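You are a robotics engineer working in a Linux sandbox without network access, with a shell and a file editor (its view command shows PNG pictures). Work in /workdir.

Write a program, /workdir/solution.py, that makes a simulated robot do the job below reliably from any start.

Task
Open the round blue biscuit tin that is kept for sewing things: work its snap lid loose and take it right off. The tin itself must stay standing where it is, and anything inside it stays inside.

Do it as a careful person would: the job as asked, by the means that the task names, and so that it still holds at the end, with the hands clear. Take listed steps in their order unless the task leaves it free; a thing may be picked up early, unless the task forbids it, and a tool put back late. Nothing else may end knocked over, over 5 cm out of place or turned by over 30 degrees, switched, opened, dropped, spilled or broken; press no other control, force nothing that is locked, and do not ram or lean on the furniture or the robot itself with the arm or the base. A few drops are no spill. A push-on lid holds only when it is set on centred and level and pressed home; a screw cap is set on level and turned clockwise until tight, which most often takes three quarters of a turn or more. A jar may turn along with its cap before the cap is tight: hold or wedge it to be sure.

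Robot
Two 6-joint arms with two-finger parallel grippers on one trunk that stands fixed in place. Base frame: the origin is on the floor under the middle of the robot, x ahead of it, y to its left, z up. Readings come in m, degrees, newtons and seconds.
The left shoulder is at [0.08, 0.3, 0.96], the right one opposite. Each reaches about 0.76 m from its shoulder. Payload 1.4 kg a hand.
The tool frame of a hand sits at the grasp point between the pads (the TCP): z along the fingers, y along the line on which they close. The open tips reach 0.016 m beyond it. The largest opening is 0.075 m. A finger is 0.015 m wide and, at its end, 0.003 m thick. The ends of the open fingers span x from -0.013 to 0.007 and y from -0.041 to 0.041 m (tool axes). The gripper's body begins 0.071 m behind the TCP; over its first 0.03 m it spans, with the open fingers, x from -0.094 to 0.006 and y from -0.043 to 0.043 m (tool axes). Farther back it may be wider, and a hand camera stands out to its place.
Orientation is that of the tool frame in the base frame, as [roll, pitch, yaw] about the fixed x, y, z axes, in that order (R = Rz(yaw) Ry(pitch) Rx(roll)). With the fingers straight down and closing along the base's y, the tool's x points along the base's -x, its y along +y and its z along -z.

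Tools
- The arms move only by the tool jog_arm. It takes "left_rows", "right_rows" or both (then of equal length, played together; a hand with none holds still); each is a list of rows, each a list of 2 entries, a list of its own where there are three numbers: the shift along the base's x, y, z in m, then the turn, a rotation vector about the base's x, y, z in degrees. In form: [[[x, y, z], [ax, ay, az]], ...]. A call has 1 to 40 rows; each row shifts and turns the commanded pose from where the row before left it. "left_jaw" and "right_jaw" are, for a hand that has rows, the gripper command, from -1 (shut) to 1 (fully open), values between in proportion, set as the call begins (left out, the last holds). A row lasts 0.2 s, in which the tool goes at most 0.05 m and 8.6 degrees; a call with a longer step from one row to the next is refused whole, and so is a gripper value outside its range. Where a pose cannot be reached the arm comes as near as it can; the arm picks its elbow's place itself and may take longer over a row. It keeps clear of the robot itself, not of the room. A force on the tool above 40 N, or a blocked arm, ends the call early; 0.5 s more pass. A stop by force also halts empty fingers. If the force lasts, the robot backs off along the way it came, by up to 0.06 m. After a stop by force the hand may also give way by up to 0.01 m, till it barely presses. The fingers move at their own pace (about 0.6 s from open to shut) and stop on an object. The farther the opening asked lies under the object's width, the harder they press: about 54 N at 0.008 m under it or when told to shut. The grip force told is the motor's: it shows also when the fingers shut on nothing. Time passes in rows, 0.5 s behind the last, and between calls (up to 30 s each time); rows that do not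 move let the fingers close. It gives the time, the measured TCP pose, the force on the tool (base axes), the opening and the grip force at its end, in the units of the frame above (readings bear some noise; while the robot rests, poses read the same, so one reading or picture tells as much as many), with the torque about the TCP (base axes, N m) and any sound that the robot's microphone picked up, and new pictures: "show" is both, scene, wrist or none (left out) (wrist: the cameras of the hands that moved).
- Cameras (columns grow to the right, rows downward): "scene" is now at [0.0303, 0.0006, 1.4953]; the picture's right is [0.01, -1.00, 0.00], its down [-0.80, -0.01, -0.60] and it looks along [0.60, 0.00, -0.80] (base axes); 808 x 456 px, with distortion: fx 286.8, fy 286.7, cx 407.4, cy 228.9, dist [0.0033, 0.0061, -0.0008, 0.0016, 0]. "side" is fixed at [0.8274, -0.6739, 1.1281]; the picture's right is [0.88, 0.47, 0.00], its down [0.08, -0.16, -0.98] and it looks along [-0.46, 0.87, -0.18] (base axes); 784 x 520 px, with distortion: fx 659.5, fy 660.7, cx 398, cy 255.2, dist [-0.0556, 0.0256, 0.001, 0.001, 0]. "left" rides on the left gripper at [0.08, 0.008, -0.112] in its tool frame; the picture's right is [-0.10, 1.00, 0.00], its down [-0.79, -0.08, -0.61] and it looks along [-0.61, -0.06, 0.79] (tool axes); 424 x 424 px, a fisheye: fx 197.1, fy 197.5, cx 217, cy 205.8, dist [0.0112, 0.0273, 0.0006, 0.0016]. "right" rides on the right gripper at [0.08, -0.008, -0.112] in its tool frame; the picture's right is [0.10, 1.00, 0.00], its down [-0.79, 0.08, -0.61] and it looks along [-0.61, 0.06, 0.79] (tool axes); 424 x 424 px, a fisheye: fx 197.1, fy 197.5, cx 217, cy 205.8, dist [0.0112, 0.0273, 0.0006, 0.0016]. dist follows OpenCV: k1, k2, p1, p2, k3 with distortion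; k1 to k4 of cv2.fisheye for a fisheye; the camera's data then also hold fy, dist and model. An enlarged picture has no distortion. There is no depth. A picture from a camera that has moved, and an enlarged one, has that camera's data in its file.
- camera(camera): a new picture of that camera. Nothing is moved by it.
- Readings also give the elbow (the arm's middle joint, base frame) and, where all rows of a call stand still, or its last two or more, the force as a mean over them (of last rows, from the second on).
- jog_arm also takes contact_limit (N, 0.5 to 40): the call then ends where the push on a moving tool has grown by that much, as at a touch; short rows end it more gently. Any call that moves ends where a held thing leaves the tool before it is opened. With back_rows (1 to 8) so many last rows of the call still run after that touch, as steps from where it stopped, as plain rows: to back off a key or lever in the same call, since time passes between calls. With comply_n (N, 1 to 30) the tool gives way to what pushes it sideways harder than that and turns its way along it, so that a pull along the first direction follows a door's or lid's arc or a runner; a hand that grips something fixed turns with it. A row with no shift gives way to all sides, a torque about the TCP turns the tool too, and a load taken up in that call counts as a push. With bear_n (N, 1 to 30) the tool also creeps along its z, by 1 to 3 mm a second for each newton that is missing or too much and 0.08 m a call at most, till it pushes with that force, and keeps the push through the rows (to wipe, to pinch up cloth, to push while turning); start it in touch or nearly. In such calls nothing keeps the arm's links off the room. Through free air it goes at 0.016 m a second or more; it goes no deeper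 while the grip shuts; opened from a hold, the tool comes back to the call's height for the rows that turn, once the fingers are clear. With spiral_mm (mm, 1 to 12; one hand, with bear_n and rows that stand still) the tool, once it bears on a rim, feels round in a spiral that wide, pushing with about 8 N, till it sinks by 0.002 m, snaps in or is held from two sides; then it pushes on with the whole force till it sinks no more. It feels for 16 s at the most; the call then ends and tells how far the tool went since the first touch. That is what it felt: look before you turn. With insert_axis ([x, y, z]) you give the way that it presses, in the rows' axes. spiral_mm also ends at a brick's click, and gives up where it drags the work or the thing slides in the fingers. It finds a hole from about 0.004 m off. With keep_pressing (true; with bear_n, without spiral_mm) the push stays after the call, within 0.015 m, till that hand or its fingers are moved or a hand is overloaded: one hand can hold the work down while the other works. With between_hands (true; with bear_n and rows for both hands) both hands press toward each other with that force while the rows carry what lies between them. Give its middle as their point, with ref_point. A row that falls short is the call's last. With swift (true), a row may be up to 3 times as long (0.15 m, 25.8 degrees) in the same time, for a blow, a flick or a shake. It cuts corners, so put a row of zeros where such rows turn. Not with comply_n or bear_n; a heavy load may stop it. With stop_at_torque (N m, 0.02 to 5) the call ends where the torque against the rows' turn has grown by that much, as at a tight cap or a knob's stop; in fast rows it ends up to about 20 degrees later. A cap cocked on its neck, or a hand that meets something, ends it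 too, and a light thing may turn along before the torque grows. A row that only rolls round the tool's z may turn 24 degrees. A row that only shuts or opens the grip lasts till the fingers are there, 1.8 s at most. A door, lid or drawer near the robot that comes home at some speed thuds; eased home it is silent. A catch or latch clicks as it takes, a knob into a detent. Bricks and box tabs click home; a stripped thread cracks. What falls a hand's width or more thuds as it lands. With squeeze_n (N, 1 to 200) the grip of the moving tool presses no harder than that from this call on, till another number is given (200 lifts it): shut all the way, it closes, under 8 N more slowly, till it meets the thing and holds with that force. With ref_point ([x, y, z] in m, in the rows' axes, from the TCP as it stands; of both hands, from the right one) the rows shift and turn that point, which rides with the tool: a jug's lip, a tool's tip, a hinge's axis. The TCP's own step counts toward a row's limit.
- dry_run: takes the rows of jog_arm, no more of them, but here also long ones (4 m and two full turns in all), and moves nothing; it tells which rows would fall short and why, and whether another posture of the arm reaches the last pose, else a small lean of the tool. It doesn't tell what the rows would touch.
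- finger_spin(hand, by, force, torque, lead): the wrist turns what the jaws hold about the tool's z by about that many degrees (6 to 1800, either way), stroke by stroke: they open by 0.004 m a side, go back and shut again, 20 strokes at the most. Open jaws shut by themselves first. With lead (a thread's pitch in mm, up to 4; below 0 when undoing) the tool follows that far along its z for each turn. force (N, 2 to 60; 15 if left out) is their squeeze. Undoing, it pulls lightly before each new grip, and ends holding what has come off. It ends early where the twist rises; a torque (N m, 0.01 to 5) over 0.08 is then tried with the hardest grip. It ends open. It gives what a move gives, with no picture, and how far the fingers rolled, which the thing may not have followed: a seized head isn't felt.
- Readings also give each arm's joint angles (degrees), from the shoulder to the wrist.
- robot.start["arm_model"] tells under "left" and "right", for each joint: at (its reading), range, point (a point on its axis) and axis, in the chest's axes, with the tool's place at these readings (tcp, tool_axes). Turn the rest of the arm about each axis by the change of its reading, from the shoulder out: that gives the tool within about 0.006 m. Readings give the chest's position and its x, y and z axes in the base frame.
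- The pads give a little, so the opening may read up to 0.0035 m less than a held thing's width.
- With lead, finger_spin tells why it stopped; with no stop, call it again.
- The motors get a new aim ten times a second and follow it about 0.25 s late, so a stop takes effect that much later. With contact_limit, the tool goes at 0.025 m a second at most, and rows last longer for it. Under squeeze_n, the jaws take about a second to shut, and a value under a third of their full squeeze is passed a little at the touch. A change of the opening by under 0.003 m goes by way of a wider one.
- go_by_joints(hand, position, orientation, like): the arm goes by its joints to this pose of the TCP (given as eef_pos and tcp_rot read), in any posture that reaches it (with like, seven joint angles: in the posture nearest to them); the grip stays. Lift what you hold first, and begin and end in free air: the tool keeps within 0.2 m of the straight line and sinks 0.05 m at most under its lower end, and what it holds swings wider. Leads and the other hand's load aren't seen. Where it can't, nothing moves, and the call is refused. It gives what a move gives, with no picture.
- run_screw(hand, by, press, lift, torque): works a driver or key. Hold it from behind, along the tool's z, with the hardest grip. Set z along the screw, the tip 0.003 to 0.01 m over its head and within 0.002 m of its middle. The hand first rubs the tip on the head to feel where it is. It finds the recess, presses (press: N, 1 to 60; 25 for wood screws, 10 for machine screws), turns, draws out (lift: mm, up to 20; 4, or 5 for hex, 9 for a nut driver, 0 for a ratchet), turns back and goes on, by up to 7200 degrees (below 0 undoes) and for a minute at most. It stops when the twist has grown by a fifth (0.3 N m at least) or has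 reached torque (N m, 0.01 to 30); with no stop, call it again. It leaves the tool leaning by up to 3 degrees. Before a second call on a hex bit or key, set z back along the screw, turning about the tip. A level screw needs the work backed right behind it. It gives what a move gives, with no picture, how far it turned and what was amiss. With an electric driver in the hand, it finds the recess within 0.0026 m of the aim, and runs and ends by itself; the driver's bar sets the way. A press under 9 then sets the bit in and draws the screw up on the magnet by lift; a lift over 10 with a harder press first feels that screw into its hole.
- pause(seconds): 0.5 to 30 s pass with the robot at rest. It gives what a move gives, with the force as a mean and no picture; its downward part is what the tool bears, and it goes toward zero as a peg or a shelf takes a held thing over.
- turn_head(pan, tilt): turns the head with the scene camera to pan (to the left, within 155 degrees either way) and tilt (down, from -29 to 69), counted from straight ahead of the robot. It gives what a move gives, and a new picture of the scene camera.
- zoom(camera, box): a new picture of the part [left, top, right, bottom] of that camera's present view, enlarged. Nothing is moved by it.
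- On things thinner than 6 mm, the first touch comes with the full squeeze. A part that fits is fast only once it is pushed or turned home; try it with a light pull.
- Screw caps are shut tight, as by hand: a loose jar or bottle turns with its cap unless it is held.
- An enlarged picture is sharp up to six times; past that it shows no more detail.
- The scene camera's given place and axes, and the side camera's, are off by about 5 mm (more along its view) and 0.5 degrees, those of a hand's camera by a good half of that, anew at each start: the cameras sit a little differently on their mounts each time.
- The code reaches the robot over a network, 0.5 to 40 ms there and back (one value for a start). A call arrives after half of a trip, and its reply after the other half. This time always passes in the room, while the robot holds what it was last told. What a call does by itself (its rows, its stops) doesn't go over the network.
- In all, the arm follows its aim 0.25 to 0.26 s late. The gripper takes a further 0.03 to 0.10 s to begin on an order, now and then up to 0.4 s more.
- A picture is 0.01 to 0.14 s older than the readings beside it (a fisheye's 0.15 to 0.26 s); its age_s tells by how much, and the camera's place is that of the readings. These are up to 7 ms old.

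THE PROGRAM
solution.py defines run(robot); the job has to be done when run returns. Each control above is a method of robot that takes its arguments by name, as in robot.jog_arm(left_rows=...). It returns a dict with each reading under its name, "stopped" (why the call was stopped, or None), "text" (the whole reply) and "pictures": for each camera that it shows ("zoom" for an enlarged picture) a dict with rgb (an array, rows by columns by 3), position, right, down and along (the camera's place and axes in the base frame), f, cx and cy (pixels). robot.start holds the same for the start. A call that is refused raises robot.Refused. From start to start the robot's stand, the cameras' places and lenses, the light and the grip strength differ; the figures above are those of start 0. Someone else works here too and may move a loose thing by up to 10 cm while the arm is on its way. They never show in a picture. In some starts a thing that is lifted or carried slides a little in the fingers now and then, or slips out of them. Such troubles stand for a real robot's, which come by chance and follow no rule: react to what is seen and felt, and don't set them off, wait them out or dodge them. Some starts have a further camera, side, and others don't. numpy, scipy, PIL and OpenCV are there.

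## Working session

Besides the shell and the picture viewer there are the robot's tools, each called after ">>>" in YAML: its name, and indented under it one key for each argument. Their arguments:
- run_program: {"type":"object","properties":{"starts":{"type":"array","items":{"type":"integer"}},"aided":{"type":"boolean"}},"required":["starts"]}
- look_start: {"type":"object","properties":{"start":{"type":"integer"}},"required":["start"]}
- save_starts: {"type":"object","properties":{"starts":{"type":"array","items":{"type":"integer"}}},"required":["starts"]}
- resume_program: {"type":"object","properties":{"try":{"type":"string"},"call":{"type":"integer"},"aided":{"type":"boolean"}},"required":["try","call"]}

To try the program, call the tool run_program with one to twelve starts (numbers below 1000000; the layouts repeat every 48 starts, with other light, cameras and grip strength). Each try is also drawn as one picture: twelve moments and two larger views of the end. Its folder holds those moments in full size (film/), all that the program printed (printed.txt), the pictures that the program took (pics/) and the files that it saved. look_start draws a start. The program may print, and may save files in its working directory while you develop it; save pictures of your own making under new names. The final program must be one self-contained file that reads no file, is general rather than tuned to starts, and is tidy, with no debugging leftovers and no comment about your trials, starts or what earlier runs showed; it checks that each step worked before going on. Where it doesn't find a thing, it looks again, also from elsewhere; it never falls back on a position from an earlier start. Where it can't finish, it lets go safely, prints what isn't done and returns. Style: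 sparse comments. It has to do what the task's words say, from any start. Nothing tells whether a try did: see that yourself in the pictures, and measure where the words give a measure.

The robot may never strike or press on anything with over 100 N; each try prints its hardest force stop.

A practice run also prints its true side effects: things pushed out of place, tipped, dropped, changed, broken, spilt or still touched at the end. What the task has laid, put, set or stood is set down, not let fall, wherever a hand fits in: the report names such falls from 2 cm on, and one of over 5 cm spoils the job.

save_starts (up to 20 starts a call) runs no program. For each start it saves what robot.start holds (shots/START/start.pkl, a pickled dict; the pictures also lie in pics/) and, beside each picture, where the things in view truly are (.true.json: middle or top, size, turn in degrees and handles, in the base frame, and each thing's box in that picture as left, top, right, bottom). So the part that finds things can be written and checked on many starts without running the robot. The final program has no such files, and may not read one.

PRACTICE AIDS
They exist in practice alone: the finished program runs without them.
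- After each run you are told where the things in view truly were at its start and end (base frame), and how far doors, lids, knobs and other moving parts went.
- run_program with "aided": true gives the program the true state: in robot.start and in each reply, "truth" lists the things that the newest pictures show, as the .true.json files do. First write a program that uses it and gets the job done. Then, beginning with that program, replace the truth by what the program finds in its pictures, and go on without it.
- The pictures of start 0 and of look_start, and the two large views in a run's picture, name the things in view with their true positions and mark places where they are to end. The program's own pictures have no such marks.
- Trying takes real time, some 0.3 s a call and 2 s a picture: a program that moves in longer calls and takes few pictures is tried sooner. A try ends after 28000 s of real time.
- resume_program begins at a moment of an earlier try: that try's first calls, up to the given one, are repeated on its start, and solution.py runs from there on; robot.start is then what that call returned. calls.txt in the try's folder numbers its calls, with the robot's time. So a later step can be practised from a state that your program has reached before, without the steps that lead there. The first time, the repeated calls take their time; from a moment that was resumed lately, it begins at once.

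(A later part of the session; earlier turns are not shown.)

View /tmp/m.png

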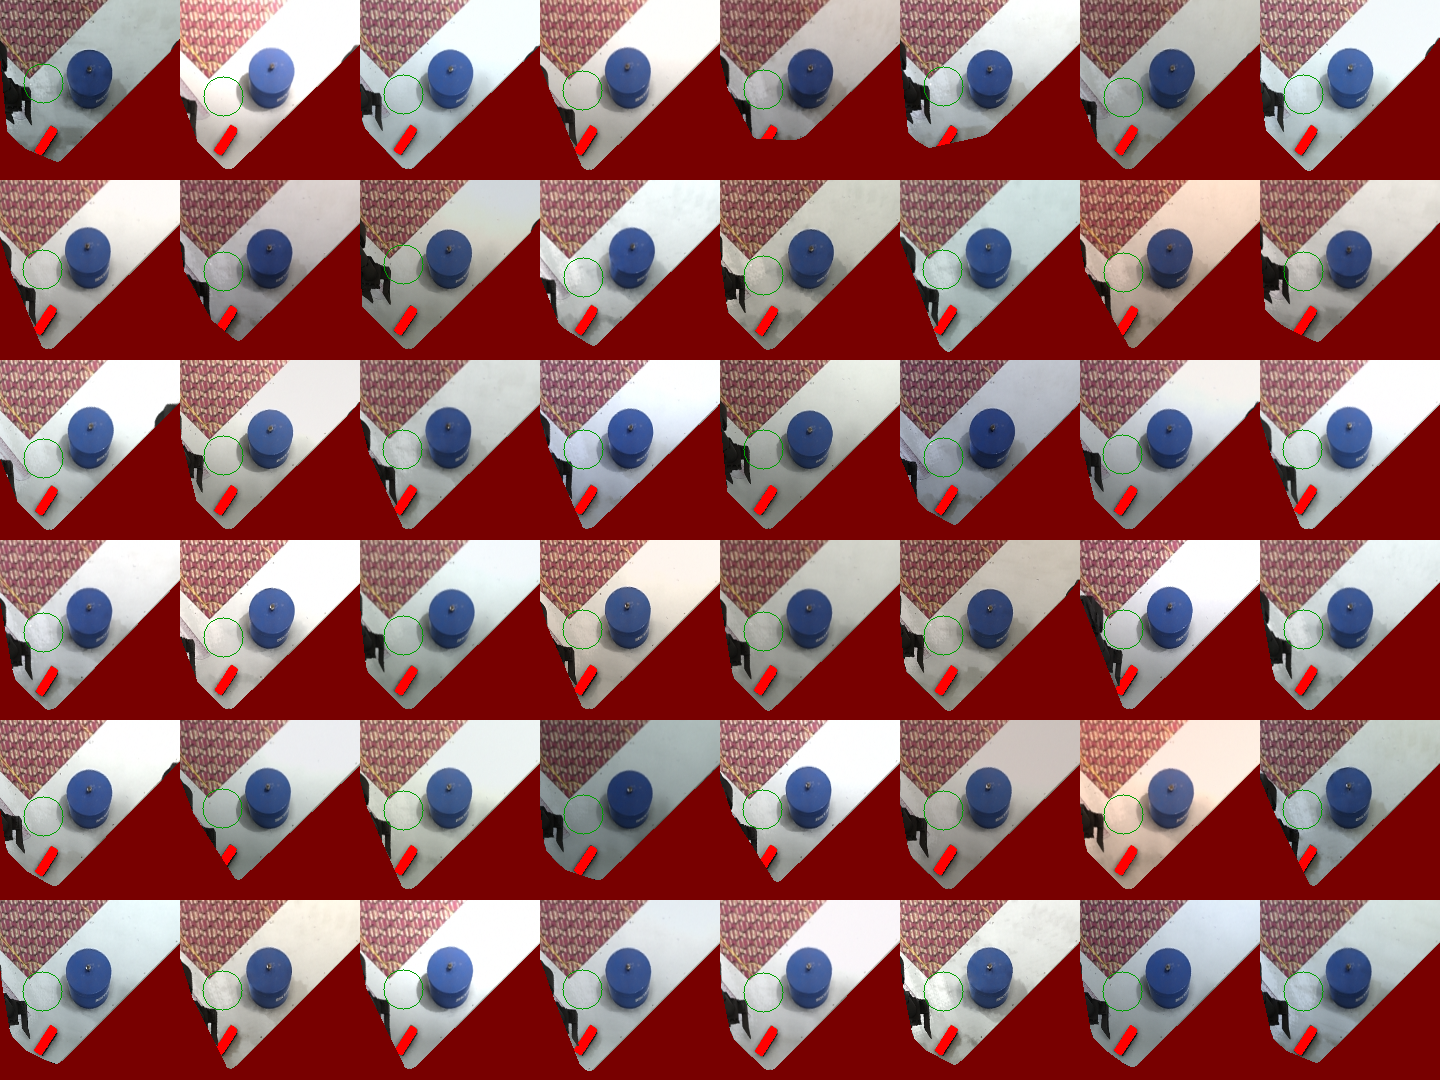

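```bash
cd /workdir && cat dev/main.py
```

```text
"""Open the round blue tin: pull its snap lid off by the knob and lay it on the table."""
import re

import cv2
import numpy as np
from scipy import ndimage
from scipy.optimize import least_squares
from scipy.spatial.transform import Rotation

UP = np.array([0.0, 0.0, 1.0])

# Solids as (radius, bottom, top, edge rounding), heights counted from the lid's top face.
# A pose is the middle of that face and a lean about the base's x and y: five numbers.
LID = (0.101, -0.016, 0.0, 0.002)
BODY = (0.098, -0.087, -0.002, 0.003)
CLOSED_TIN = (LID, BODY)
KNOB_WIDTHS = (0.015, 0.026)

FINGER_CORNER = np.array([0.007, 0.0, 0.016])
HAND_CAMERA = np.array([0.08, 0.0, -0.112])
JAW_READY = 0.5
STRETCH = 0.98
PITCHES = np.arange(45.0, 84.0)
SET_DOWN_PITCH = 57.0  # flatter than this, the hand camera meets the table before the lid does
LIFT = 0.045
CELL = 0.005
ATTEMPTS = 6


class Retry(Exception):
    """A step failed; backing off and looking again may mend it."""


class GiveUp(Exception):
    """The job can't be finished."""


def unit(v):
    return v / np.linalg.norm(v, axis=-1, keepdims=True)


def turn(axis, degrees):
    return Rotation.from_rotvec(unit(np.asarray(axis, float)) * np.radians(degrees)).as_matrix()


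def lean_of(pose):
    return Rotation.from_rotvec([pose[3], pose[4], 0.0]).as_matrix()


def ring(radius, height, angles):
    return np.c_[radius * np.cos(angles), radius * np.sin(angles), np.full(len(angles), height)]


class Picture:
    def __init__(self, data):
        self.rgb = data["rgb"]
        self.position = np.array(data["position"], float)
        self.axes = np.array([data["right"], data["down"], data["along"]], float).T
        self.f = data["f"]
        self.matrix = np.array([[self.f, 0, data["cx"]], [0, data.get("fy", self.f), data["cy"]], [0, 0, 1.0]])
        self.dist = np.array(data.get("dist", np.zeros(5)), float)
        self.lens = cv2.fisheye if data.get("model") == "fisheye" else cv2
        colour = cv2.GaussianBlur(self.rgb.astype(np.float32), (0, 0), 0.7)
        high, low = colour.max(2), colour.min(2)
        greys = colour[(high > 70) & (high < 245) & (low > 0.7 * high)]
        if len(greys) > 100:
            colour /= np.median(greys / greys.mean(1, keepdims=True), 0)
        self.colour = colour
        self.blue = (colour[..., 2] - colour[..., :2].mean(2)) / np.sqrt(colour[..., 2] + 20)

    def project(self, points):
        local = (np.reshape(points, (-1, 1, 3)) - self.position) @ self.axes
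        pixels = self.lens.projectPoints(local, np.zeros(3), np.zeros(3), self.matrix, self.dist)[0]
        return pixels.reshape(np.shape(points)[:-1] + (2,))

    def rays(self, pixels):
        flat = self.lens.undistortPoints(np.reshape(pixels, (-1, 1, 2)).astype(float), self.matrix, self.dist)
        return unit(np.c_[flat[:, 0], np.ones(len(flat))] @ self.axes.T)

    def sample(self, image, points):
        pixels = np.atleast_3d(self.project(points).T).T.astype(np.float32)
        return cv2.remap(image, pixels[..., 0], pixels[..., 1], cv2.INTER_LINEAR)

    def blue_blobs(self):
        """Masks of the blue things, largest first."""
        red, green, blue = np.moveaxis(self.colour, 2, 0)
        core = (self.blue > 3) & (blue > 1.8 * red) & (blue > 1.35 * green)
        if core.sum() < 50:
            return []
        mask = ndimage.binary_opening(self.blue > 0.68 * np.median(self.blue[core]), np.ones((3, 3)))
        labels, count = ndimage.label(mask)
        sizes = np.bincount(labels[core], minlength=count + 1)
        return [labels == i for i in np.argsort(-sizes) if i and sizes[i] >= 50]

    def blue_share(self, points):
        mask = sum(self.blue_blobs(), np.zeros(self.blue.shape, np.float32))
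        return float(self.sample(mask, points).mean())

    def silhouette(self, pose, solids):
        mask = np.zeros(self.blue.shape, np.uint8)
        angles = np.linspace(0, 2 * np.pi, 72)
        for radius, bottom, top, _ in solids:
            points = np.vstack([ring(radius, z, angles) for z in np.linspace(bottom, top, 4)])
            points = points @ lean_of(pose).T + pose[:3]
            points = points[(points - self.position) @ self.axes[:, 2] > 0.005]
            if len(points) > 2:
                pixels = np.clip(self.project(points), -3000, 3000).round().astype(np.int32)
                cv2.fillConvexPoly(mask, cv2.convexHull(pixels), 1)
        return mask

    def edge_rays(self, mask, reach, count=300):
        """Rays to where blue ends, sought within reach pixels of the mask's outline."""
        contours = cv2.findContours(mask.astype(np.uint8), cv2.RETR_EXTERNAL, cv2.CHAIN_APPROX_NONE)[0]
        if not contours:
            return np.zeros((0, 3))
        line = ndimage.gaussian_filter1d(max(contours, key=len)[:, 0].astype(float), 3, axis=0, mode="wrap")
        along = np.roll(line, -1, 0) - np.roll(line, 1, 0) + 1e-9
        chosen = np.linspace(0, len(line) - 1, count).astype(int)
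        line, outward = line[chosen], unit(np.c_[-along[:, 1], along[:, 0]])[chosen]
        offsets = np.arange(-reach - 1, reach + 1.01, 0.5)
        pixels = (line[:, None] + offsets[:, None] * outward[:, None]).astype(np.float32)
        profile = cv2.remap(np.dstack([self.colour, self.blue]), pixels[..., 0], pixels[..., 1], cv2.INTER_LINEAR)
        change, offsets = profile[:, :-4] - profile[:, 4:], offsets[2:-2]
        strength = np.linalg.norm(change[..., :3], axis=2) + 15 * change[..., 3]
        peak = strength.max(1)
        near_peak = np.abs(offsets - offsets[strength.argmax(1), None]) <= 2
        weight = np.maximum(strength - 0.5 * peak[:, None], 0) * near_peak + 1e-9
        found = line + (weight @ offsets / weight.sum(1))[:, None] * outward
        inside = (pixels.min((1, 2)) > 1) & (pixels.max(1) < np.array(mask.shape[::-1]) - 2).all(1)
        good = inside & (peak > 15) & (profile[:, -1, :3].max(1) > 30) & (profile[:, 0, 3] > profile[:, -1, 3] + 0.5)
        return self.rays(found[good]) if good.any() else np.zeros((0, 3))

    def misses(self, rays, pose, solids):
        """How far each ray passes outside the solids, in units of the picture's precision."""
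        lean = lean_of(pose)
        origin, rays = (self.position - pose[:3]) @ lean, rays @ lean
        radius, bottom, top, edge = np.array(solids).T[:, :, None]

        def distance(t):
            x, y, z = (origin[i] + t * rays[:, i] for i in range(3))
            u = np.hypot(x, y) - radius + edge
            v = np.abs(z - (bottom + top) / 2) - (top - bottom) / 2 + edge
            return np.hypot(np.maximum(u, 0), np.maximum(v, 0)) + np.minimum(np.maximum(u, v), 0) - edge

        t = np.full((len(solids), len(rays)), np.linalg.norm(origin))
        for step in 0.08 / 2.0 ** np.arange(13):
            t -= step * np.sign(distance(t + 1e-5) - distance(t - 1e-5))
        return (distance(t) / np.maximum(t / self.f, 0.0006)).min(0)

    def locate(self, guess, solids, lean_spread, mask=None):
        """Fit the solids' outline; gives the pose and the share of the outline that bears it out."""
        pose = np.array(guess, float)
        passes = [(None, 10, (3, 1)), (None, 4, (3, 1))]
        if mask is not None:
            passes.insert(0, (mask, 4, (30, 8, 2.5)))
        for outline, reach, scales in passes:
            rays = self.edge_rays(self.silhouette(pose, solids) if outline is None else outline, reach)
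            if len(rays) < 30:
                return pose, 0.0
            for scale in scales:
                def errors(x):
                    miss = self.misses(rays, x, solids) / scale
                    knee = np.where(miss < 0, 1.0, 2.0)  # hidden parts pull edges inward, never outward
                    robust = np.sign(miss) * knee * np.sqrt(np.log1p((miss / knee) ** 2))
                    return np.r_[robust, 2 * (x[3:] - guess[3:]) / lean_spread]

                pose = least_squares(errors, pose, x_scale=[0.01] * 3 + [0.05] * 2, max_nfev=15, ftol=1e-4).x
        return pose, float((np.abs(self.misses(rays, pose, solids)) < 1.5).sum() / 300)

    def rough_tin(self, mask):
        rays = self.rays(np.argwhere(mask)[:, ::-1])
        middle = unit(rays.mean(0))
        width = np.ptp(rays @ unit(np.cross(middle, UP)))
        return np.r_[self.position + middle * 2 * LID[0] / width - UP * BODY[1] / 2, 0, 0]


class Table:
    """The table round the tin as seen from above: where a lid may lie, and how bare it is there."""

    def __init__(self, picture, tin):
        span = np.arange(-0.45, 0.45, CELL)
        self.height = tin[2] + BODY[1]
        self.cells = np.dstack(np.meshgrid(tin[0] + span, tin[1] + span, [self.height], indexing="ij"))
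        self.from_tin = np.linalg.norm(self.cells[..., :2] - tin[:2], axis=2)
        view = picture.sample(cv2.GaussianBlur(picture.rgb.astype(np.float32), (0, 0), 0.6), self.cells)
        around = view[(self.from_tin > 0.12) & (self.from_tin < 0.24)]
        view /= np.median(around[around.min(1) >= np.percentile(around.min(1), 60)], 0)
        bright = view.mean(2)
        colour = np.ptp(view, axis=2) / (bright + 0.15)
        smooth = self.blur(bright, 0.008)
        grain = self.blur(np.abs(bright - smooth), 0.014) / (smooth + 0.1)

        hidden = self.grown(picture.sample(picture.silhouette(tin, CLOSED_TIN), self.cells), 0.015)
        patterned = (self.blur(colour, 0.015) > 0.21) & (grain > 0.035) & (smooth > 0.25) & ~hidden
        cloth = self.grown(self.opened(patterned, 0.08), 0.035)
        bare = self.opened(colour / 0.25 + np.maximum(0.9 - bright, 0) / 0.35 < 1, 0.02)
        labels = ndimage.label(bare | cloth | hidden)[0]
        surface = (labels == labels.flat[self.from_tin.argmin()]) & ~hidden
        top = np.zeros(surface.shape, np.uint8)
        if surface.any():
            cv2.fillConvexPoly(top, cv2.convexHull(cv2.findNonZero(surface.astype(np.uint8))), 1)

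        things = self.opened((colour > 0.3) & ~cloth & ~hidden, 0.005) & (top > 0)
        self.from_things = ndimage.distance_transform_edt(~things) * CELL if things.any() else self.from_tin + 1
        self.from_edge = ndimage.distance_transform_edt(np.pad(top, 1))[1:-1, 1:-1] * CELL
        doubt = np.where(hidden, 0.3, (colour > 0.2) * 1.0 + (bright < 0.3) * 2.0)
        footprint = self.disc(LID[0] + 0.01).astype(float)
        self.clutter = cv2.filter2D(doubt, -1, footprint / footprint.sum())

    @staticmethod
    def disc(radius):
        return cv2.getStructuringElement(cv2.MORPH_ELLIPSE, (2 * round(radius / CELL) + 1,) * 2)

    @staticmethod
    def blur(image, radius):
        return cv2.GaussianBlur(image, (0, 0), radius / CELL)

    def opened(self, mask, radius):
        return cv2.morphologyEx(mask.astype(np.uint8), cv2.MORPH_OPEN, self.disc(radius)) > 0

    def grown(self, mask, radius):
        return cv2.dilate(mask.astype(np.uint8), self.disc(radius)) > 0

    def best_spot(self, arm):
        """The cost of the best place for this arm to lay the lid, and the place."""
        heading = arm.heading(self.cells)

        def behind(field, distance):
            index = (self.cells - distance * heading - self.cells[0, 0])[..., :2] / CELL
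            return ndimage.map_coordinates(field, np.moveaxis(index, 2, 0), order=1, mode="nearest")

        gaps = [
            self.from_tin - BODY[0] - LID[0],
            self.from_things - LID[0],
            self.from_edge - LID[0] + 0.02,
            behind(self.from_things, 0.14) - 0.02,
            *(behind(self.from_tin, distance) - BODY[0] - 0.06 for distance in (0.08, 0.16, 0.24)),
        ]
        cost = self.from_tin + 0.15 * self.clutter
        for gap in gaps:
            cost += np.where(gap < 0.01, np.inf, 100 * np.maximum(0.04 - gap, 0) ** 2)
        pitch = arm.least_pitch(self.cells + 0.03 * UP)
        cost += np.where(pitch > SET_DOWN_PITCH + 3, np.inf, 0.01 * np.maximum(pitch - SET_DOWN_PITCH + 5, 0))
        return cost.min(), self.cells.reshape(-1, 3)[cost.argmin()]


class Link:
    """Passes calls to the robot; keeps the newest readings and what the lid was last heard to do."""

    def __init__(self, robot):
        self.robot = robot
        self.readings = robot.start
        self.lid_loose = False

    def call(self, tool, **arguments):
        reply = getattr(self.robot, tool)(**arguments)
        if "left_eef_pos" in reply:
            self.readings = reply
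        for line in re.findall(r"^heard.*", reply["text"], re.MULTILINE):
            for sound in re.findall(r"pop|snap", line):
                self.lid_loose = sound == "pop"
        return reply

    def picture(self, camera):
        return Picture(self.call("camera", camera=camera)["pictures"][camera])


class Arm:
    def __init__(self, link, side):
        self.link, self.side = link, side
        start = link.robot.start
        model = start["arm_model"][side]
        joints = np.array(model["point"])
        shoulder, elbow, wrist = joints[[1, 3, 4]]
        self.base = np.r_[joints[0, :2], shoulder[2]] + start["chest position"]
        self.shoulder_out = np.linalg.norm((shoulder - joints[0])[:2])
        self.length = np.linalg.norm(elbow - shoulder) + np.linalg.norm(wrist - elbow)
        self.hand = np.array(model["tool_axes"]) @ (model["tcp"] - wrist)
        self.home = self.position, self.rotation

    @property
    def position(self):
        return np.array(self.link.readings[self.side + "_eef_pos"])

    @property
    def rotation(self):
        return Rotation.from_euler("xyz", self.link.readings[self.side + "_tcp_rot"], degrees=True).as_matrix()

    @property
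    def opening(self):
        return self.link.readings[self.side + "_opening"]

    def heading(self, points):
        return unit((points - self.base) * [1, 1, 0] + 1e-9)

    def least_pitch(self, points):
        """How far the fingers must lean out from straight down for the arm to reach; inf if it can't."""
        away = points - self.base
        out, up = np.hypot(away[..., 0], away[..., 1])[..., None], away[..., 2, None]
        sin, cos = np.sin(np.radians(PITCHES)), np.cos(np.radians(PITCHES))
        wrist_out = out - self.shoulder_out - self.hand[2] * sin + self.hand[0] * cos
        wrist_up = up + self.hand[2] * cos + self.hand[0] * sin
        return np.where(np.hypot(wrist_out, wrist_up) < STRETCH * self.length, PITCHES, np.inf).min(-1)

    def facing(self, point, pitch, normal=UP):
        """Fingers leaning out toward the point and closing square to the normal."""
        z = self.heading(point) * np.sin(np.radians(pitch)) - UP * np.cos(np.radians(pitch))
        y = unit(np.cross(normal, z))
        return np.c_[np.cross(y, z), y, z]

    def jog(self, shift=(0, 0, 0), spin=(0, 0, 0), step=0.035, rest=0, jaw=None, **options):
        shift, spin = np.asarray(shift, float), np.asarray(spin, float)
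        count = int(np.ceil(max(np.linalg.norm(shift) / step, np.linalg.norm(spin) / 6.0)))
        shares = np.r_[0.5, np.ones(min(count, 40 - rest - 1) - 1), 0.5] if count else np.zeros(0)
        shares = np.r_[shares / max(shares.sum(), 1), np.zeros(rest)]
        options[self.side + "_rows"] = [[(shift * s).tolist(), (spin * s).tolist()] for s in shares]
        if jaw is not None:
            options[self.side + "_jaw"] = jaw
        return self.link.call("jog_arm", **options)["stopped"]

    def move(self, position, rotation, **options):
        spin = Rotation.from_matrix(rotation @ self.rotation.T).as_rotvec(degrees=True)
        return self.jog(position - self.position, spin, **options)

    def travel(self, position, rotation, **options):
        stopped = self.move(position, rotation, **options)
        if stopped:
            raise Retry(f"the {self.side} arm was stopped ({stopped})")

    def holds_knob(self):
        return KNOB_WIDTHS[0] < self.opening < KNOB_WIDTHS[1]

    def withdraw(self, height):
        """Open, rise clear of the tin and go back over the arm's starting place."""
        self.jog(rest=4, jaw=JAW_READY)
        rise = np.clip(height - self.position[2], 0.0, 0.07)
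        if rise > 0:
            self.jog(rise * UP - 0.1 * rise * self.heading(self.position), step=0.015)
        clear = self.position - 0.06 * self.heading(self.position)
        self.move(np.r_[clear[:2], max(height, clear[2])], self.rotation)
        self.move(np.r_[self.home[0][:2], height], self.home[1], step=0.045)


class Job:
    def __init__(self, robot):
        self.link = Link(robot)
        self.arms = [Arm(self.link, side) for side in ("left", "right")]
        self.arm = None
        self.scene = None
        self.tin = None
        self.table = None

    def face(self, point):
        away = point - self.scene.position
        self.turn_head(np.degrees(np.arctan2(away[1], away[0])), np.degrees(np.arctan2(-away[2], np.hypot(*away[:2]))))

    def turn_head(self, pan, tilt):
        reply = self.link.call("turn_head", pan=float(np.clip(pan, -150, 150)), tilt=float(np.clip(tilt, -25, 68)))
        self.scene = Picture(reply["pictures"]["scene"])

    def close_up(self, point, radius=0.19):
        size = np.array(self.scene.rgb.shape[1::-1])
        half = size / size[1] * self.scene.f * radius / np.linalg.norm(point - self.scene.position)
        middle = np.clip(self.scene.project(point), half, size - 1 - half)
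        box = np.clip(np.r_[middle - half, middle + half], 0, np.r_[size, size] - 1)
        return Picture(self.link.call("zoom", camera="scene", box=[int(v) for v in box])["pictures"]["zoom"])

    def spot_tin(self):
        for mask in self.scene.blue_blobs()[:3]:
            guess = self.scene.rough_tin(mask)
            if np.hypot(*guess[:2]) > 1.5 or not 0.4 < guess[2] < 1.3:
                continue
            pose, support = self.scene.locate(guess, CLOSED_TIN, 1e-4, mask)
            if support > 0.4:
                return pose
        return None

    def find_tin(self):
        self.scene = self.link.picture("scene")
        views = [(pan, tilt) for tilt in (48, 25, 65) for pan in (0, 40, -40)]
        for view in [None] + views:
            if view:
                self.turn_head(*view)
            pose = self.spot_tin()
            if pose is not None:
                self.face(pose[:3])
                pose, support = self.look_at(pose, CLOSED_TIN, 1e-4)
                if support > 0.55:
                    return pose
        raise Retry("the closed tin is not to be seen")

    def look_at(self, guess, solids, lean_spread):
        picture = self.close_up(guess[:3] - 0.03 * UP)
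        blobs = picture.blue_blobs()
        return picture.locate(guess, solids, lean_spread, blobs[0]) if blobs else (guess, 0.0)

    def plan(self, lid):
        """Choose the arm, the place for the lid and the least pitch at which both are in reach."""
        options = []
        for arm in self.arms:
            cost, spot = self.table.best_spot(arm)
            pitch = self.carry_pitch(arm, lid[:3], spot - lid[:3])
            options.append((cost + 0.003 * pitch + 0.02 * max(pitch - 70, 0), arm, spot))
        cost, arm, spot = min(options, key=lambda option: option[0])
        if not np.isfinite(cost):
            raise Retry("no arm reaches both the knob and a free place for the lid")
        return arm, spot

    @staticmethod
    def carry_pitch(arm, lid, way):
        raised = lid + (LIFT + 0.015) * UP
        return float(arm.least_pitch(np.array([raised, raised + way * [1, 1, 0]])).max())

    def see_from_hand(self, guess, lean_spread):
        """The lid's pose as the arm's own readings would have it."""
        for _ in range(2):
            picture = self.link.picture(self.arm.side)
            blobs = picture.blue_blobs()
            if blobs:
                pose, support = picture.locate(guess, CLOSED_TIN, lean_spread, blobs[0])
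                if support > 0.35 and np.linalg.norm(pose[3:]) < 0.25:
                    return pose
            self.arm.travel(self.arm.position + 0.02 * UP, self.arm.rotation, rest=2)
        raise Retry("the hand camera doesn't make out the lid")

    def grip_pose(self, seen, way):
        arm = self.arm
        normal = lean_of(seen) @ UP
        pitch = min(self.carry_pitch(arm, seen[:3], way), PITCHES[-1])
        rotation = arm.facing(seen[:3], pitch, normal)
        target = seen[:3] - normal * (normal @ rotation @ FINGER_CORNER) - 0.003 * arm.heading(seen[:3])
        # The readings' lean error sits mostly in the wrist: it turns the camera's view, not the arm's moves.
        return arm.position + (target - arm.position) @ lean_of(seen), rotation

    def approach(self, lid, spot):
        arm, way = self.arm, spot - lid[:3]
        height = lid[2] + 0.12
        if arm.position[2] < height - 0.02:
            arm.travel(np.r_[arm.position[:2], height], arm.rotation, step=0.045, jaw=JAW_READY)
        rotation = arm.facing(lid[:3], self.carry_pitch(arm, lid[:3], way))
        arm.travel(lid[:3] + 0.12 * UP - 0.11 * arm.heading(lid[:3]), rotation, rest=2, jaw=JAW_READY)
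        seen = self.see_from_hand(lid, 0.1)
        if np.linalg.norm(seen[:2] - lid[:2]) > 0.06:
            raise Retry("the tin is no longer where it was")

        for look in range(4):
            grip, rotation = self.grip_pose(seen, way)
            hover = max(0.035, 0.035 - (rotation @ HAND_CAMERA) @ (lean_of(seen) @ UP))
            if look and np.linalg.norm((grip - arm.position)[:2]) < 0.006:
                return grip, rotation, seen
            arm.travel(grip + hover * UP, rotation, step=0.02, rest=2)
            if look == 0:
                self.check_unmoved(lid)
            last, seen = seen, self.see_from_hand(seen, 0.01)
            if np.linalg.norm(seen[:2] - last[:2]) > 0.025:
                raise Retry("the tin is no longer where it was")
        raise Retry("the hand doesn't settle over the knob")

    def check_unmoved(self, lid):
        pose, support = self.look_at(lid, CLOSED_TIN, 1e-4)
        if support < 0.25 or np.linalg.norm(pose[:2] - lid[:2]) > 0.015:
            raise Retry("the tin is no longer where it was")

    def grasp(self, grip, rotation):
        arm = self.arm
        arm.travel(grip + 0.012 * UP, rotation, step=0.012)
        arm.move(grip, rotation, step=0.004, contact_limit=6)
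        if np.linalg.norm((arm.position - grip)[:2]) > 0.009 or arm.position[2] > grip[2] + 0.007:
            raise Retry("the fingers didn't get down beside the knob")
        arm.jog(rest=5, jaw=-1)
        if not arm.holds_knob():
            raise Retry("the fingers missed the knob")

    def check_hold(self):
        if not self.arm.holds_knob():
            raise Retry("the lid slipped out of the fingers")

    def loosen(self):
        """Pull gently till the lid pops; if the tin starts to come along, put it back and rock the lid."""
        arm = self.arm
        start = arm.position
        for rock in (0, 4, 7):
            pulled = 0.0
            while pulled < 0.04 and arm.position[2] < start[2] + 0.008:
                arm.jog(0.005 * UP, step=0.005)
                pulled += 0.005
                self.check_hold()
                if self.link.lid_loose:
                    return
                if rock and arm.position[2] > start[2] + 0.001:
                    for share in (1, -2, 1):
                        arm.jog(spin=share * rock * arm.heading(start))
            arm.jog(-pulled * UP, step=0.004)
        raise GiveUp("the lid doesn't come loose")

    def tin_stands(self, picture):
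        facing = np.arctan2(*(picture.position - self.tin[:3])[1::-1])
        return picture.blue_share(self.tin[:3] + ring(BODY[0], BODY[1] + 0.018, facing + np.linspace(-1, 1, 40))) > 0.5

    def lift(self, start, rotation):
        arm = self.arm
        arm.jog(0.02 * UP, step=0.005)
        for _ in range(3):
            self.check_hold()
            if arm.position[2] > start[2] + LIFT - 0.006:
                break
            arm.move(start + LIFT * UP, rotation, step=0.01)
        self.check_hold()
        if arm.position[2] < start[2] + LIFT - 0.015 or not self.tin_stands(self.close_up(self.tin[:3])):
            self.set_down(start[2])
            raise Retry("the lid didn't come clear of the tin")

    def carry(self, lid, spot, start, rotation, seen):
        arm = self.arm
        before, after = arm.heading(lid[:3]), arm.heading(spot)
        swing = turn(UP, np.degrees(np.arctan2(np.cross(before, after)[2], before @ after)))
        rest = spot - LID[1] * UP + swing @ (start - lid[:3])
        arm.move(np.r_[rest[:2], start[2] + LIFT], swing @ rotation, step=0.03)
        self.check_hold()
        if np.linalg.norm((arm.position - rest)[:2]) > 0.03:
            raise Retry("the arm didn't get to the lid's place")

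        pitch = np.degrees(np.arccos(-rotation[2, 2]))
        true_pitch = np.degrees(np.arccos(-rotation[:, 2] @ lean_of(seen) @ UP))
        dip = max(min(true_pitch - SET_DOWN_PITCH, pitch - arm.least_pitch(rest + 0.02 * UP)), 0.0)
        rotation = swing @ turn(rotation[:, 1], dip) @ rotation
        arm.move(rest + (0.02 + LID[0] * np.sin(np.radians(dip))) * UP, rotation, step=0.02)
        self.check_hold()
        return rest[2]

    def set_down(self, height):
        """Lower till the lid is borne; a dipped lid swivels flat between the fingers on the way."""
        arm = self.arm
        for limit in (5, 6, 8, 10):
            before = arm.position[2]
            way = max(before - height, 0) + 0.02
            arm.jog(-way * UP, step=0.005, contact_limit=limit)
            borne = before - arm.position[2] < way - 0.006
            if not arm.holds_knob() or (borne and arm.position[2] < height + 0.01):
                return

    def verify(self, spot):
        picture = self.close_up((self.tin[:3] + spot) / 2, 0.26)
        angles = np.linspace(0, 2 * np.pi, 36)
        mouth = self.tin[:3] + np.vstack([ring(radius, BODY[2], angles) for radius in (0.03, 0.06, 0.085)])
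        if picture.blue_share(mouth) > 0.05:
            raise Retry("the lid still covers the tin")
        if not self.tin_stands(picture):
            raise Retry("the tin doesn't stand where it stood")
        pose, support = picture.locate(np.r_[spot - LID[1] * UP, 0, 0], (LID,), 0.1, max(
            picture.blue_blobs(), key=lambda mask: (mask * picture.silhouette(np.r_[spot - LID[1] * UP, 0, 0], (LID,))).sum()))
        if support < 0.4:
            raise Retry("the lid isn't where it was laid")
        return pose

    def withdraw(self):
        if self.arm:
            self.arm.withdraw(self.tin[2] + 0.12)
            self.arm = None

    def attempt(self):
        self.tin = lid = self.find_tin()
        self.table = Table(self.scene, self.tin)
        self.arm, spot = self.plan(lid)
        grip, rotation, seen = self.approach(lid, spot)
        self.grasp(grip, rotation)
        start, rotation = self.arm.position, self.arm.rotation
        self.loosen()
        self.lift(start, rotation)
        self.set_down(self.carry(lid, spot, start, rotation, seen))
        self.withdraw()
        self.verify(spot)


def run(robot):
    job = Job(robot)
    for _ in range(ATTEMPTS):
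        try:
            job.attempt()
            print("Done: the lid is off and lies beside the tin.")
            return
        except Retry as trouble:
            print(f"Looking again: {trouble}.")
            job.withdraw()
        except (GiveUp, robot.Refused) as trouble:
            print(f"Stopping: {trouble}.")
            job.withdraw()
            break
    print("Not done: the lid has not been taken off and laid down.")
```

```bash
cd /workdir && cat dev/hook.py; cat dev/mont.py; ls dev runs
```

```text
# ---- development hooks ----
import pickle as _pk
np.set_printoptions(precision=4, suppress=True, linewidth=200)
_LOG = []
_state = {}
_call = Link.call
def _logged_call(self, tool, **a):
    r = _call(self, tool, **a)
    import sys
    f = sys._getframe(1); names = []
    while f and len(names) < 6:
        if type(f.f_locals.get('self')).__name__ == 'Job': names.append(f.f_code.co_name)
        f = f.f_back
    tag = next((n for n in names if n not in ('timed',)), '')
    if r.get('truth'):
        t = {x['name']: x for x in r['truth']}; _state['truth'] = t
    if tool == 'jog_arm':
        h = 'left' if 'left_rows' in a else 'right'
        heard = [l for l in r['text'].split('\n') if l.startswith('heard')]
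        print(f"  {r['time_s']:5.1f} {tag[:9]:9s} {h[0]}", np.sum([x[0] for x in a[h + '_rows']], 0), '->', r[h + '_eef_pos'], r[h + '_tcp_rot'], 'F', r[h + '_force'], 'o', r[h + '_opening'], *heard, (r['stopped'] or '')[:110])
    for c, P in r.get('pictures', {}).items():
        _LOG.append(dict(tag=tag, tags=names, cam=c, P=P, truth=r.get('truth'), r={k: v for k, v in self.readings.items() if k not in ('pictures', 'truth', 'arm_model')}))
    return r
Link.call = _logged_call
_locate = Picture.locate
def _logged_locate(self, guess, solids, *a, **k):
    p, s = _locate(self, guess, solids, *a, **k)
    t = _state.get('truth', {}).get('lid')
    print('     fit f=%d' % self.f, len(solids), p[:3], np.degrees(p[3:]).round(1), 'sup %.2f' % s, ('true', t['centre'], t['tilt']) if t else '')
    return p, s
Picture.locate = _logged_locate
_plan = Job.plan
def _logged_plan(self, lid):
    arm, spot = _plan(self, lid); print('     plan', arm.side, spot, self.carry_pitch(arm, lid[:3], spot - lid[:3])); return arm, spot
Job.plan = _logged_plan
_grasp = Job.grasp
def _logged_grasp(self, grip, rot):
    print('     grip', grip); _grasp(self, grip, rot)
    if SIDE and 'side' in self.link.robot.start['pictures']:
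        P = Picture(self.link.robot.start['pictures']['side']); c = self.tin[:3] + [0, 0, .01]
        u, v = P.project(c); w = P.f * .07 / np.linalg.norm(c - P.position)
        try: self.link.call('zoom', camera='side', box=[int(u - w), int(v - w * .66), int(u + w), int(v + w * .66)])
        except Exception as e: print(e)
Job.grasp = _logged_grasp
SIDE = True
_run = run
def run(robot):
    try: _run(robot)
    finally: _pk.dump(_LOG, open('log.pkl', 'wb'))
import sys,glob
from PIL import Image, ImageDraw
# mont.py cols width files...
cols=int(sys.argv[1]); w=int(sys.argv[2]); fs=sys.argv[3:]
ims=[Image.open(f).convert('RGB') for f in fs]
ims=[m.resize((w,int(m.height*w/m.width)),Image.LANCZOS) for m in ims]
rows=[ims[i:i+cols] for i in range(0,len(ims),cols)]
W=Image.new('RGB',(w*cols,sum(max(m.height for m in r) for r in rows)))
y=0;k=0
for r in rows:
    for i,m in enumerate(r):
        ImageDraw.Draw(m).text((3,3),'/'.join(fs[k].split('/')[-3::2]),fill=(255,255,0));k+=1
        W.paste(m,(w*i,y))
    y+=max(m.height for m in r)
W.save('/tmp/m.png')
dev:
e1.py
e2.py
hook.py
kin.py
lib.py
main.py
mk.sh
mont.py
t1.py
t2.py
t3.py
t4.py
top.py
vis.py

runs:
004_start0
005_start0
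006_start1
006_start2
006_start3
006_start4
006_start5
006_start6
```

```bash
cd /workdir && cat dev/main.py dev/hook.py > solution.py && python3 -c "import ast;ast.parse(open('solution.py').read())" && python3 -c "
import json;print(json.dumps(json.load(open('shots/1/pics/000_scene.true.json')),indent=0)[:1500])" ; ls shots/1 shots/1/pics
```

```text
{
"time_s": 0.0,
"things": [
{
"name": "biscuit tin",
"centre": [
0.679,
-0.071,
0.842
],
"size": [
0.196,
0.196,
0.085
],
"yaw": -45.0,
"tilt": 0,
"foot_top_z": [
0.8,
0.885
],
"box": [
391,
165,
454,
197
]
},
{
"name": "clothes brush",
"centre": [
0.414,
0.138,
0.816
],
"size": [
0.15,
0.042,
0.032
],
"yaw": -33.0,
"tilt": 0,
"foot_top_z": [
0.8,
0.832
],
"box": [
326,
220,
371,
269
]
},
{
"name": "curved ruler",
"centre": [
0.743,
0.426,
0.801
],
"size": [
0.082,
0.56,
0.002
],
"yaw": -52.0,
"tilt": 0,
"foot_top_z": [
0.8,
0.802
],
"box": [
244,
118,
326,
214
]
},
{
"name": "lid",
"centre": [
0.679,
-0.071,
0.888
],
"size": [
0.202,
0.202,
0.034
],
"yaw": -45.0,
"tilt": 0,
"foot_top_z": [
0.871,
0.905
],
"handles": [
[
0.679,
-0.071,
0.9
]
],
"box": [
390,
132,
457,
182
]
}
]
}
shots/1:
pics
start.pkl

shots/1/pics:
000_left.json
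000_left.png
000_left.true.json
000_right.json
000_right.png
000_right.true.json
000_scene.json
000_scene.png
000_scene.true.json
000_side.json
000_side.png
000_side.true.json
```

>>> run_program:
  starts: [1]
  aided: true

```text
start 1: the program ran to its end; ended at 100 s after 73 calls; force stops 0; side effects: none; picture: runs/007_start1/film.png
truly, at the start (base frame, m): biscuit tin middle [0.679, -0.071, 0.842], turned -45.0 degrees; clothes brush middle [0.414, 0.138, 0.816], turned -33.0 degrees; curved ruler middle [0.743, 0.426, 0.801], turned -52.0 degrees; lid middle [0.679, -0.071, 0.888], turned -45.0 degrees
truly, at the end (base frame, m): biscuit tin middle [0.679, -0.071, 0.842], turned -45.0 degrees; clothes brush middle [0.414, 0.138, 0.816], turned -33.0 degrees; lid middle [0.679, -0.071, 0.888], turned -45.0 degrees; curved ruler middle [0.743, 0.426, 0.801], turned -52.0 degrees
, -0.0769, 0.9835] [-170.5, 72.4, 157.7] F [-6.3, 2.9, -1.3] o 0.0559 
     fit f=1098 2 [ 0.7956 -0.1023  0.7733] [ 0. -0.] sup 0.16 ('true', [0.679, -0.071, 0.888], 0)
Looking again: the tin is no longer where it was.
   75.8 withdraw  l [0. 0. 0.] -> [0.6659, -0.0769, 0.9835] [-170.5, 72.4, 157.7] F [-6.2, 4.4, -1.1] o 0.0559 
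   76.9 withdraw  l [-0.0016  0.001   0.0188] -> [0.665, -0.0763, 1.0034] [-170.4, 72.6, 157.8] F [-7.5, 4.4, -2.0] o 0.0559 
   78.1 withdraw  l [-0.051   0.0317 -0.    ] -> [0.6134, -0.0453, 0.9988] [-170.7, 71.9, 157.5] F [9.0, -5.8, 0.4] o 0.0559 
   81.5 withdraw  l [-0.2143  0.3429  0.0035] -> [0.3959, 0.2926, 1.004] [-179.3, 0.9, 179.5] F [-8.4, -0.3, -3.1] o 0.0559 
     fit f=287 2 [ 0.6828 -0.0714  0.8773] [ 0. -0.] sup 0.96 ('true', [0.679, -0.071, 0.888], 0)
     fit f=1107 2 [ 0.6778 -0.0721  0.8823] [ 0. -0.] sup 0.88 ('true', [0.679, -0.071, 0.888], 0)
     plan left [0.6428 0.1579 0.7953] 69.0
   87.0 approach  l [ 0.1873 -0.3085 -0.0021] -> [0.586, -0.0083, 1.005] [-178.9, 68.7, 150.6] F [-4.1, 2.9, 0.8] o 0.0559 
     fit f=197 2 [ 0.6715 -0.0869  0.9129] [-5.1 -1.7] sup 0.69 ('true', [0.679, -0.071, 0.888], 0)
   89.5 approach  l [ 0.0801 -0.0684 -0.0216] -> [0.6661, -0.0784, 0.9766] [-170.9, 71.5, 157.1] F [-6.3, 5.2, -1.3] o 0.0559 
     fit f=1098 2 [ 0.678  -0.0718  0.8824] [ 0. -0.] sup 0.27 ('true', [0.679, -0.071, 0.888], 0)
     fit f=197 2 [ 0.6709 -0.0845  0.9078] [-5.5 -1.8] sup 0.46 ('true', [0.679, -0.071, 0.888], 0)
     grip [ 0.6662 -0.0763  0.9204]
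   91.7 grasp     l [ 0.0001  0.0021 -0.0442] -> [0.6662, -0.0788, 0.9391] [-169.5, 71.2, 158.8] F [2.6, -1.6, 1.6] o 0.0559 
   92.8 grasp     l [-0.      0.0025 -0.0187] -> [0.666, -0.0773, 0.9385] [-168.7, 70.9, 159.6] F [-5.5, 3.5, 0.7] o 0.0559 stopped in row 3 (left hand): the force on the tool changed by as much as was asked; the commanded pose now li
Looking again: the fingers didn't get down beside the knob.
   94.1 withdraw  l [0. 0. 0.] -> [0.6659, -0.0781, 0.9392] [-168.7, 71.0, 159.6] F [-2.9, 1.3, 0.3] o 0.0559 
   95.9 withdraw  l [-0.0054  0.0033  0.0631] -> [0.6618, -0.076, 0.9875] [-169.2, 70.1, 159.1] F [-1.6, 1.4, -1.7] o 0.0559 
   97.0 withdraw  l [-0.0509  0.0318  0.0148] -> [0.6111, -0.0461, 1.0153] [-168.6, 71.0, 159.6] F [6.5, -3.4, 1.5] o 0.0559 
  100.3 withdraw  l [-0.212   0.3437 -0.013 ] -> [0.3966, 0.2941, 1.0029] [-179.7, 0.6, -179.8] F [0.2, -0.3, 0.8] o 0.0559 
Not done: the lid has not been taken off and laid down.
```

```bash
cd /workdir && cut -c1-220 runs/007_start1/printed.txt | head -40; ls runs/007_start1/pics | head -40
```

```text
     fit f=287 2 [ 0.6847 -0.0728  0.8773] [ 0. -0.] sup 0.94 ('true', [0.679, -0.071, 0.888], 0)
     fit f=1115 2 [ 0.6774 -0.072   0.8824] [ 0. -0.] sup 0.88 ('true', [0.679, -0.071, 0.888], 0)
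     plan left [0.6424 0.158  0.7954] 69.0
    3.3 approach  l [0.     0.     0.1173] -> [0.3999, 0.2974, 1.0048] [-179.7, 1.2, 179.5] F [-5.9, 0.7, -2.9] o 0.0559 
    7.0 approach  l [ 0.1832 -0.3126 -0.0024] -> [0.5797, -0.0148, 1.0008] [-179.4, 67.8, 149.8] F [-4.6, 2.5, -0.1] o 0.0559 
     fit f=197 2 [ 0.6713 -0.0871  0.9123] [-5.1 -1.7] sup 0.75 ('true', [0.679, -0.071, 0.888], 0)
    9.6 approach  l [ 0.0864 -0.0624 -0.0175] -> [0.6706, -0.075, 0.9878] [-170.3, 73.0, 158.0] F [-13.5, 8.7, -1.5] o 0.0559 
     fit f=1097 2 [ 0.7695 -0.0954  0.7969] [ 0. -0.] sup 0.19 ('true', [0.679, -0.071, 0.888], 0)
Looking again: the tin is no longer where it was.
   11.3 withdraw  l [0. 0. 0.] -> [0.6707, -0.075, 0.9882] [-170.2, 73.0, 158.0] F [-7.5, 4.1, -1.8] o 0.0559 
   12.2 withdraw  l [-0.0012  0.0007  0.0142] -> [0.669, -0.0743, 0.9991] [-170.4, 72.7, 157.9] F [-6.8, 4.8, -1.1] o 0.0559 
   13.3 withdraw  l [-0.0511  0.0314  0.0033] -> [0.6203, -0.0448, 1.0031] [-170.4, 72.7, 157.9] F [7.6, -4.7, 1.2] o 0.0559 
   16.7 withdraw  l [-0.2212  0.3424 -0.0007] -> [0.3967, 0.2941, 0.9989] [-179.3, 0.1, 179.7] F [-5.0, -1.2, -2.4] o 0.0559 
     fit f=287 2 [ 0.6829 -0.0711  0.8771] [0. 0.] sup 0.96 ('true', [0.679, -0.071, 0.888], 0)
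     fit f=1110 2 [ 0.6778 -0.0721  0.8823] [ 0. -0.] sup 0.88 ('true', [0.679, -0.071, 0.888], 0)
     plan left [0.6428 0.1579 0.7953] 69.0
   22.2 approach  l [ 0.1869 -0.3098  0.0034] -> [0.5823, -0.0086, 1.0019] [-178.4, 68.2, 151.1] F [-3.8, 3.5, 0.0] o 0.0559 
     fit f=197 2 [ 0.6715 -0.0867  0.9129] [-5.3 -1.9] sup 0.72 ('true', [0.679, -0.071, 0.888], 0)
   24.8 approach  l [ 0.0835 -0.0677 -0.0198] -> [0.6663, -0.0783, 0.9857] [-170.6, 72.4, 157.5] F [-3.9, 3.0, -0.6] o 0.0559 
     fit f=1098 2 [ 0.8069 -0.1054  0.7629] [ 0. -0.] sup 0.15 ('true', [0.679, -0.071, 0.888], 0)
Looking again: the tin is no longer where it was.
   26.5 withdraw  l [0. 0. 0.] -> [0.6663, -0.0784, 0.9856] [-170.6, 72.4, 157.5] F [-5.5, 4.8, 0.0] o 0.0559 
   27.6 withdraw  l [-0.0014  0.0009  0.0167] -> [0.6643, -0.0767, 0.9914] [-171.0, 71.7, 157.2] F [-3.2, 2.4, -1.6] o 0.0559 
   28.7 withdraw  l [-0.0509  0.0317  0.0109] -> [0.6149, -0.0476, 1.007] [-170.7, 72.2, 157.4] F [10.8, -6.2, 0.5] o 0.0559 
   32.0 withdraw  l [-0.2158  0.3452 -0.0047] -> [0.3998, 0.2961, 1.005] [-179.1, 1.3, 179.7] F [-6.4, -0.1, -2.7] o 0.0559 
     fit f=287 2 [ 0.6827 -0.0714  0.8773] [ 0. -0.] sup 0.95 ('true', [0.679, -0.071, 0.888], 0)
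     fit f=1107 2 [ 0.6777 -0.0721  0.8823] [ 0. -0.] sup 0.88 ('true', [0.679, -0.071, 0.888], 0)
     plan left [0.6427 0.1579 0.7953] 69.0
   37.5 approach  l [ 0.1836 -0.3114 -0.0027] -> [0.5788, -0.0113, 1.0043] [-179.4, 67.8, 150.2] F [-4.2, 3.6, -1.2] o 0.0559 
     fit f=197 2 [ 0.6715 -0.0869  0.9127] [-5.4 -2.1] sup 0.73 ('true', [0.679, -0.071, 0.888], 0)
   40.1 approach  l [ 0.0867 -0.0649 -0.023 ] -> [0.6686, -0.0769, 0.9894] [-171.2, 72.9, 157.2] F [-7.3, 5.0, -1.1] o 0.0559 
     fit f=1098 2 [ 0.6792 -0.0721  0.8813] [ 0. -0.] sup 0.27 ('true', [0.679, -0.071, 0.888], 0)
     fit f=197 2 [ 0.671  -0.0858  0.9075] [-5.4 -1.7] sup 0.41 ('true', [0.679, -0.071, 0.888], 0)
     grip [ 0.666  -0.0764  0.9197]
   42.4 grasp     l [-0.0026  0.0005 -0.0577] -> [0.6665, -0.078, 0.9346] [-167.4, 71.8, 160.7] F [1.2, -0.8, 1.4] o 0.0559 
   43.4 grasp     l [-0.0005  0.0016 -0.0149] -> [0.6644, -0.0764, 0.9316] [-168.1, 70.6, 160.0] F [-6.8, 4.5, -0.5] o 0.0559 stopped in row 2 (left hand): the force on the tool changed by as much as was asked; the comma
Looking again: the fingers didn't get down beside the knob.
   44.7 withdraw  l [0. 0. 0.] -> [0.6649, -0.0775, 0.9351] [-167.5, 70.9, 160.6] F [-5.1, 4.1, -1.5] o 0.0559 
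   46.4 withdraw  l [-0.0057  0.0036  0.0672] -> [0.6595, -0.0744, 0.9916] [-168.0, 70.1, 160.1] F [-8.0, 5.4, -2.6] o 0.0559 
   47.6 withdraw  l [-0.0509  0.0318  0.0107] -> [0.6105, -0.0459, 1.0114] [-167.5, 70.8, 160.6] F [7.6, -4.4, -0.1] o 0.0559 
000_left.json
000_left.png
000_right.json
000_right.png
000_scene.json
000_scene.png
000_side.json
000_side.png
001_scene.json
001_scene.png
002_scene.json
002_scene.png
003_zoom.json
003_zoom.png
007_left.json
007_left.png
009_zoom.json
009_zoom.png
015_scene.json
015_scene.png
016_scene.json
016_scene.png
017_zoom.json
017_zoom.png
019_left.json
019_left.png
022_zoom.json
022_zoom.png
028_scene.json
028_scene.png
029_scene.json
029_scene.png
030_zoom.json
030_zoom.png
032_left.json
032_left.png
035_zoom.json
035_zoom.png
036_left.json
036_left.png
```

```bash
cd /workdir && P=runs/007_start1/pics; python3 dev/mont.py 3 600 $P/003_zoom.png $P/009_zoom.png $P/035_zoom.png $P/007_left.png $P/036_left.png runs/007_start1/film/$(ls runs/007_start1/film | sed -n 6p); ls runs/007_start1/film
```

```text
00_0s.png
01_2s.png
02_17s.png
03_25s.png
04_32s.png
05_40s.png
06_52s.png
07_66s.png
08_67s.png
09_81s.png
10_90s.png
11_100s.png
```

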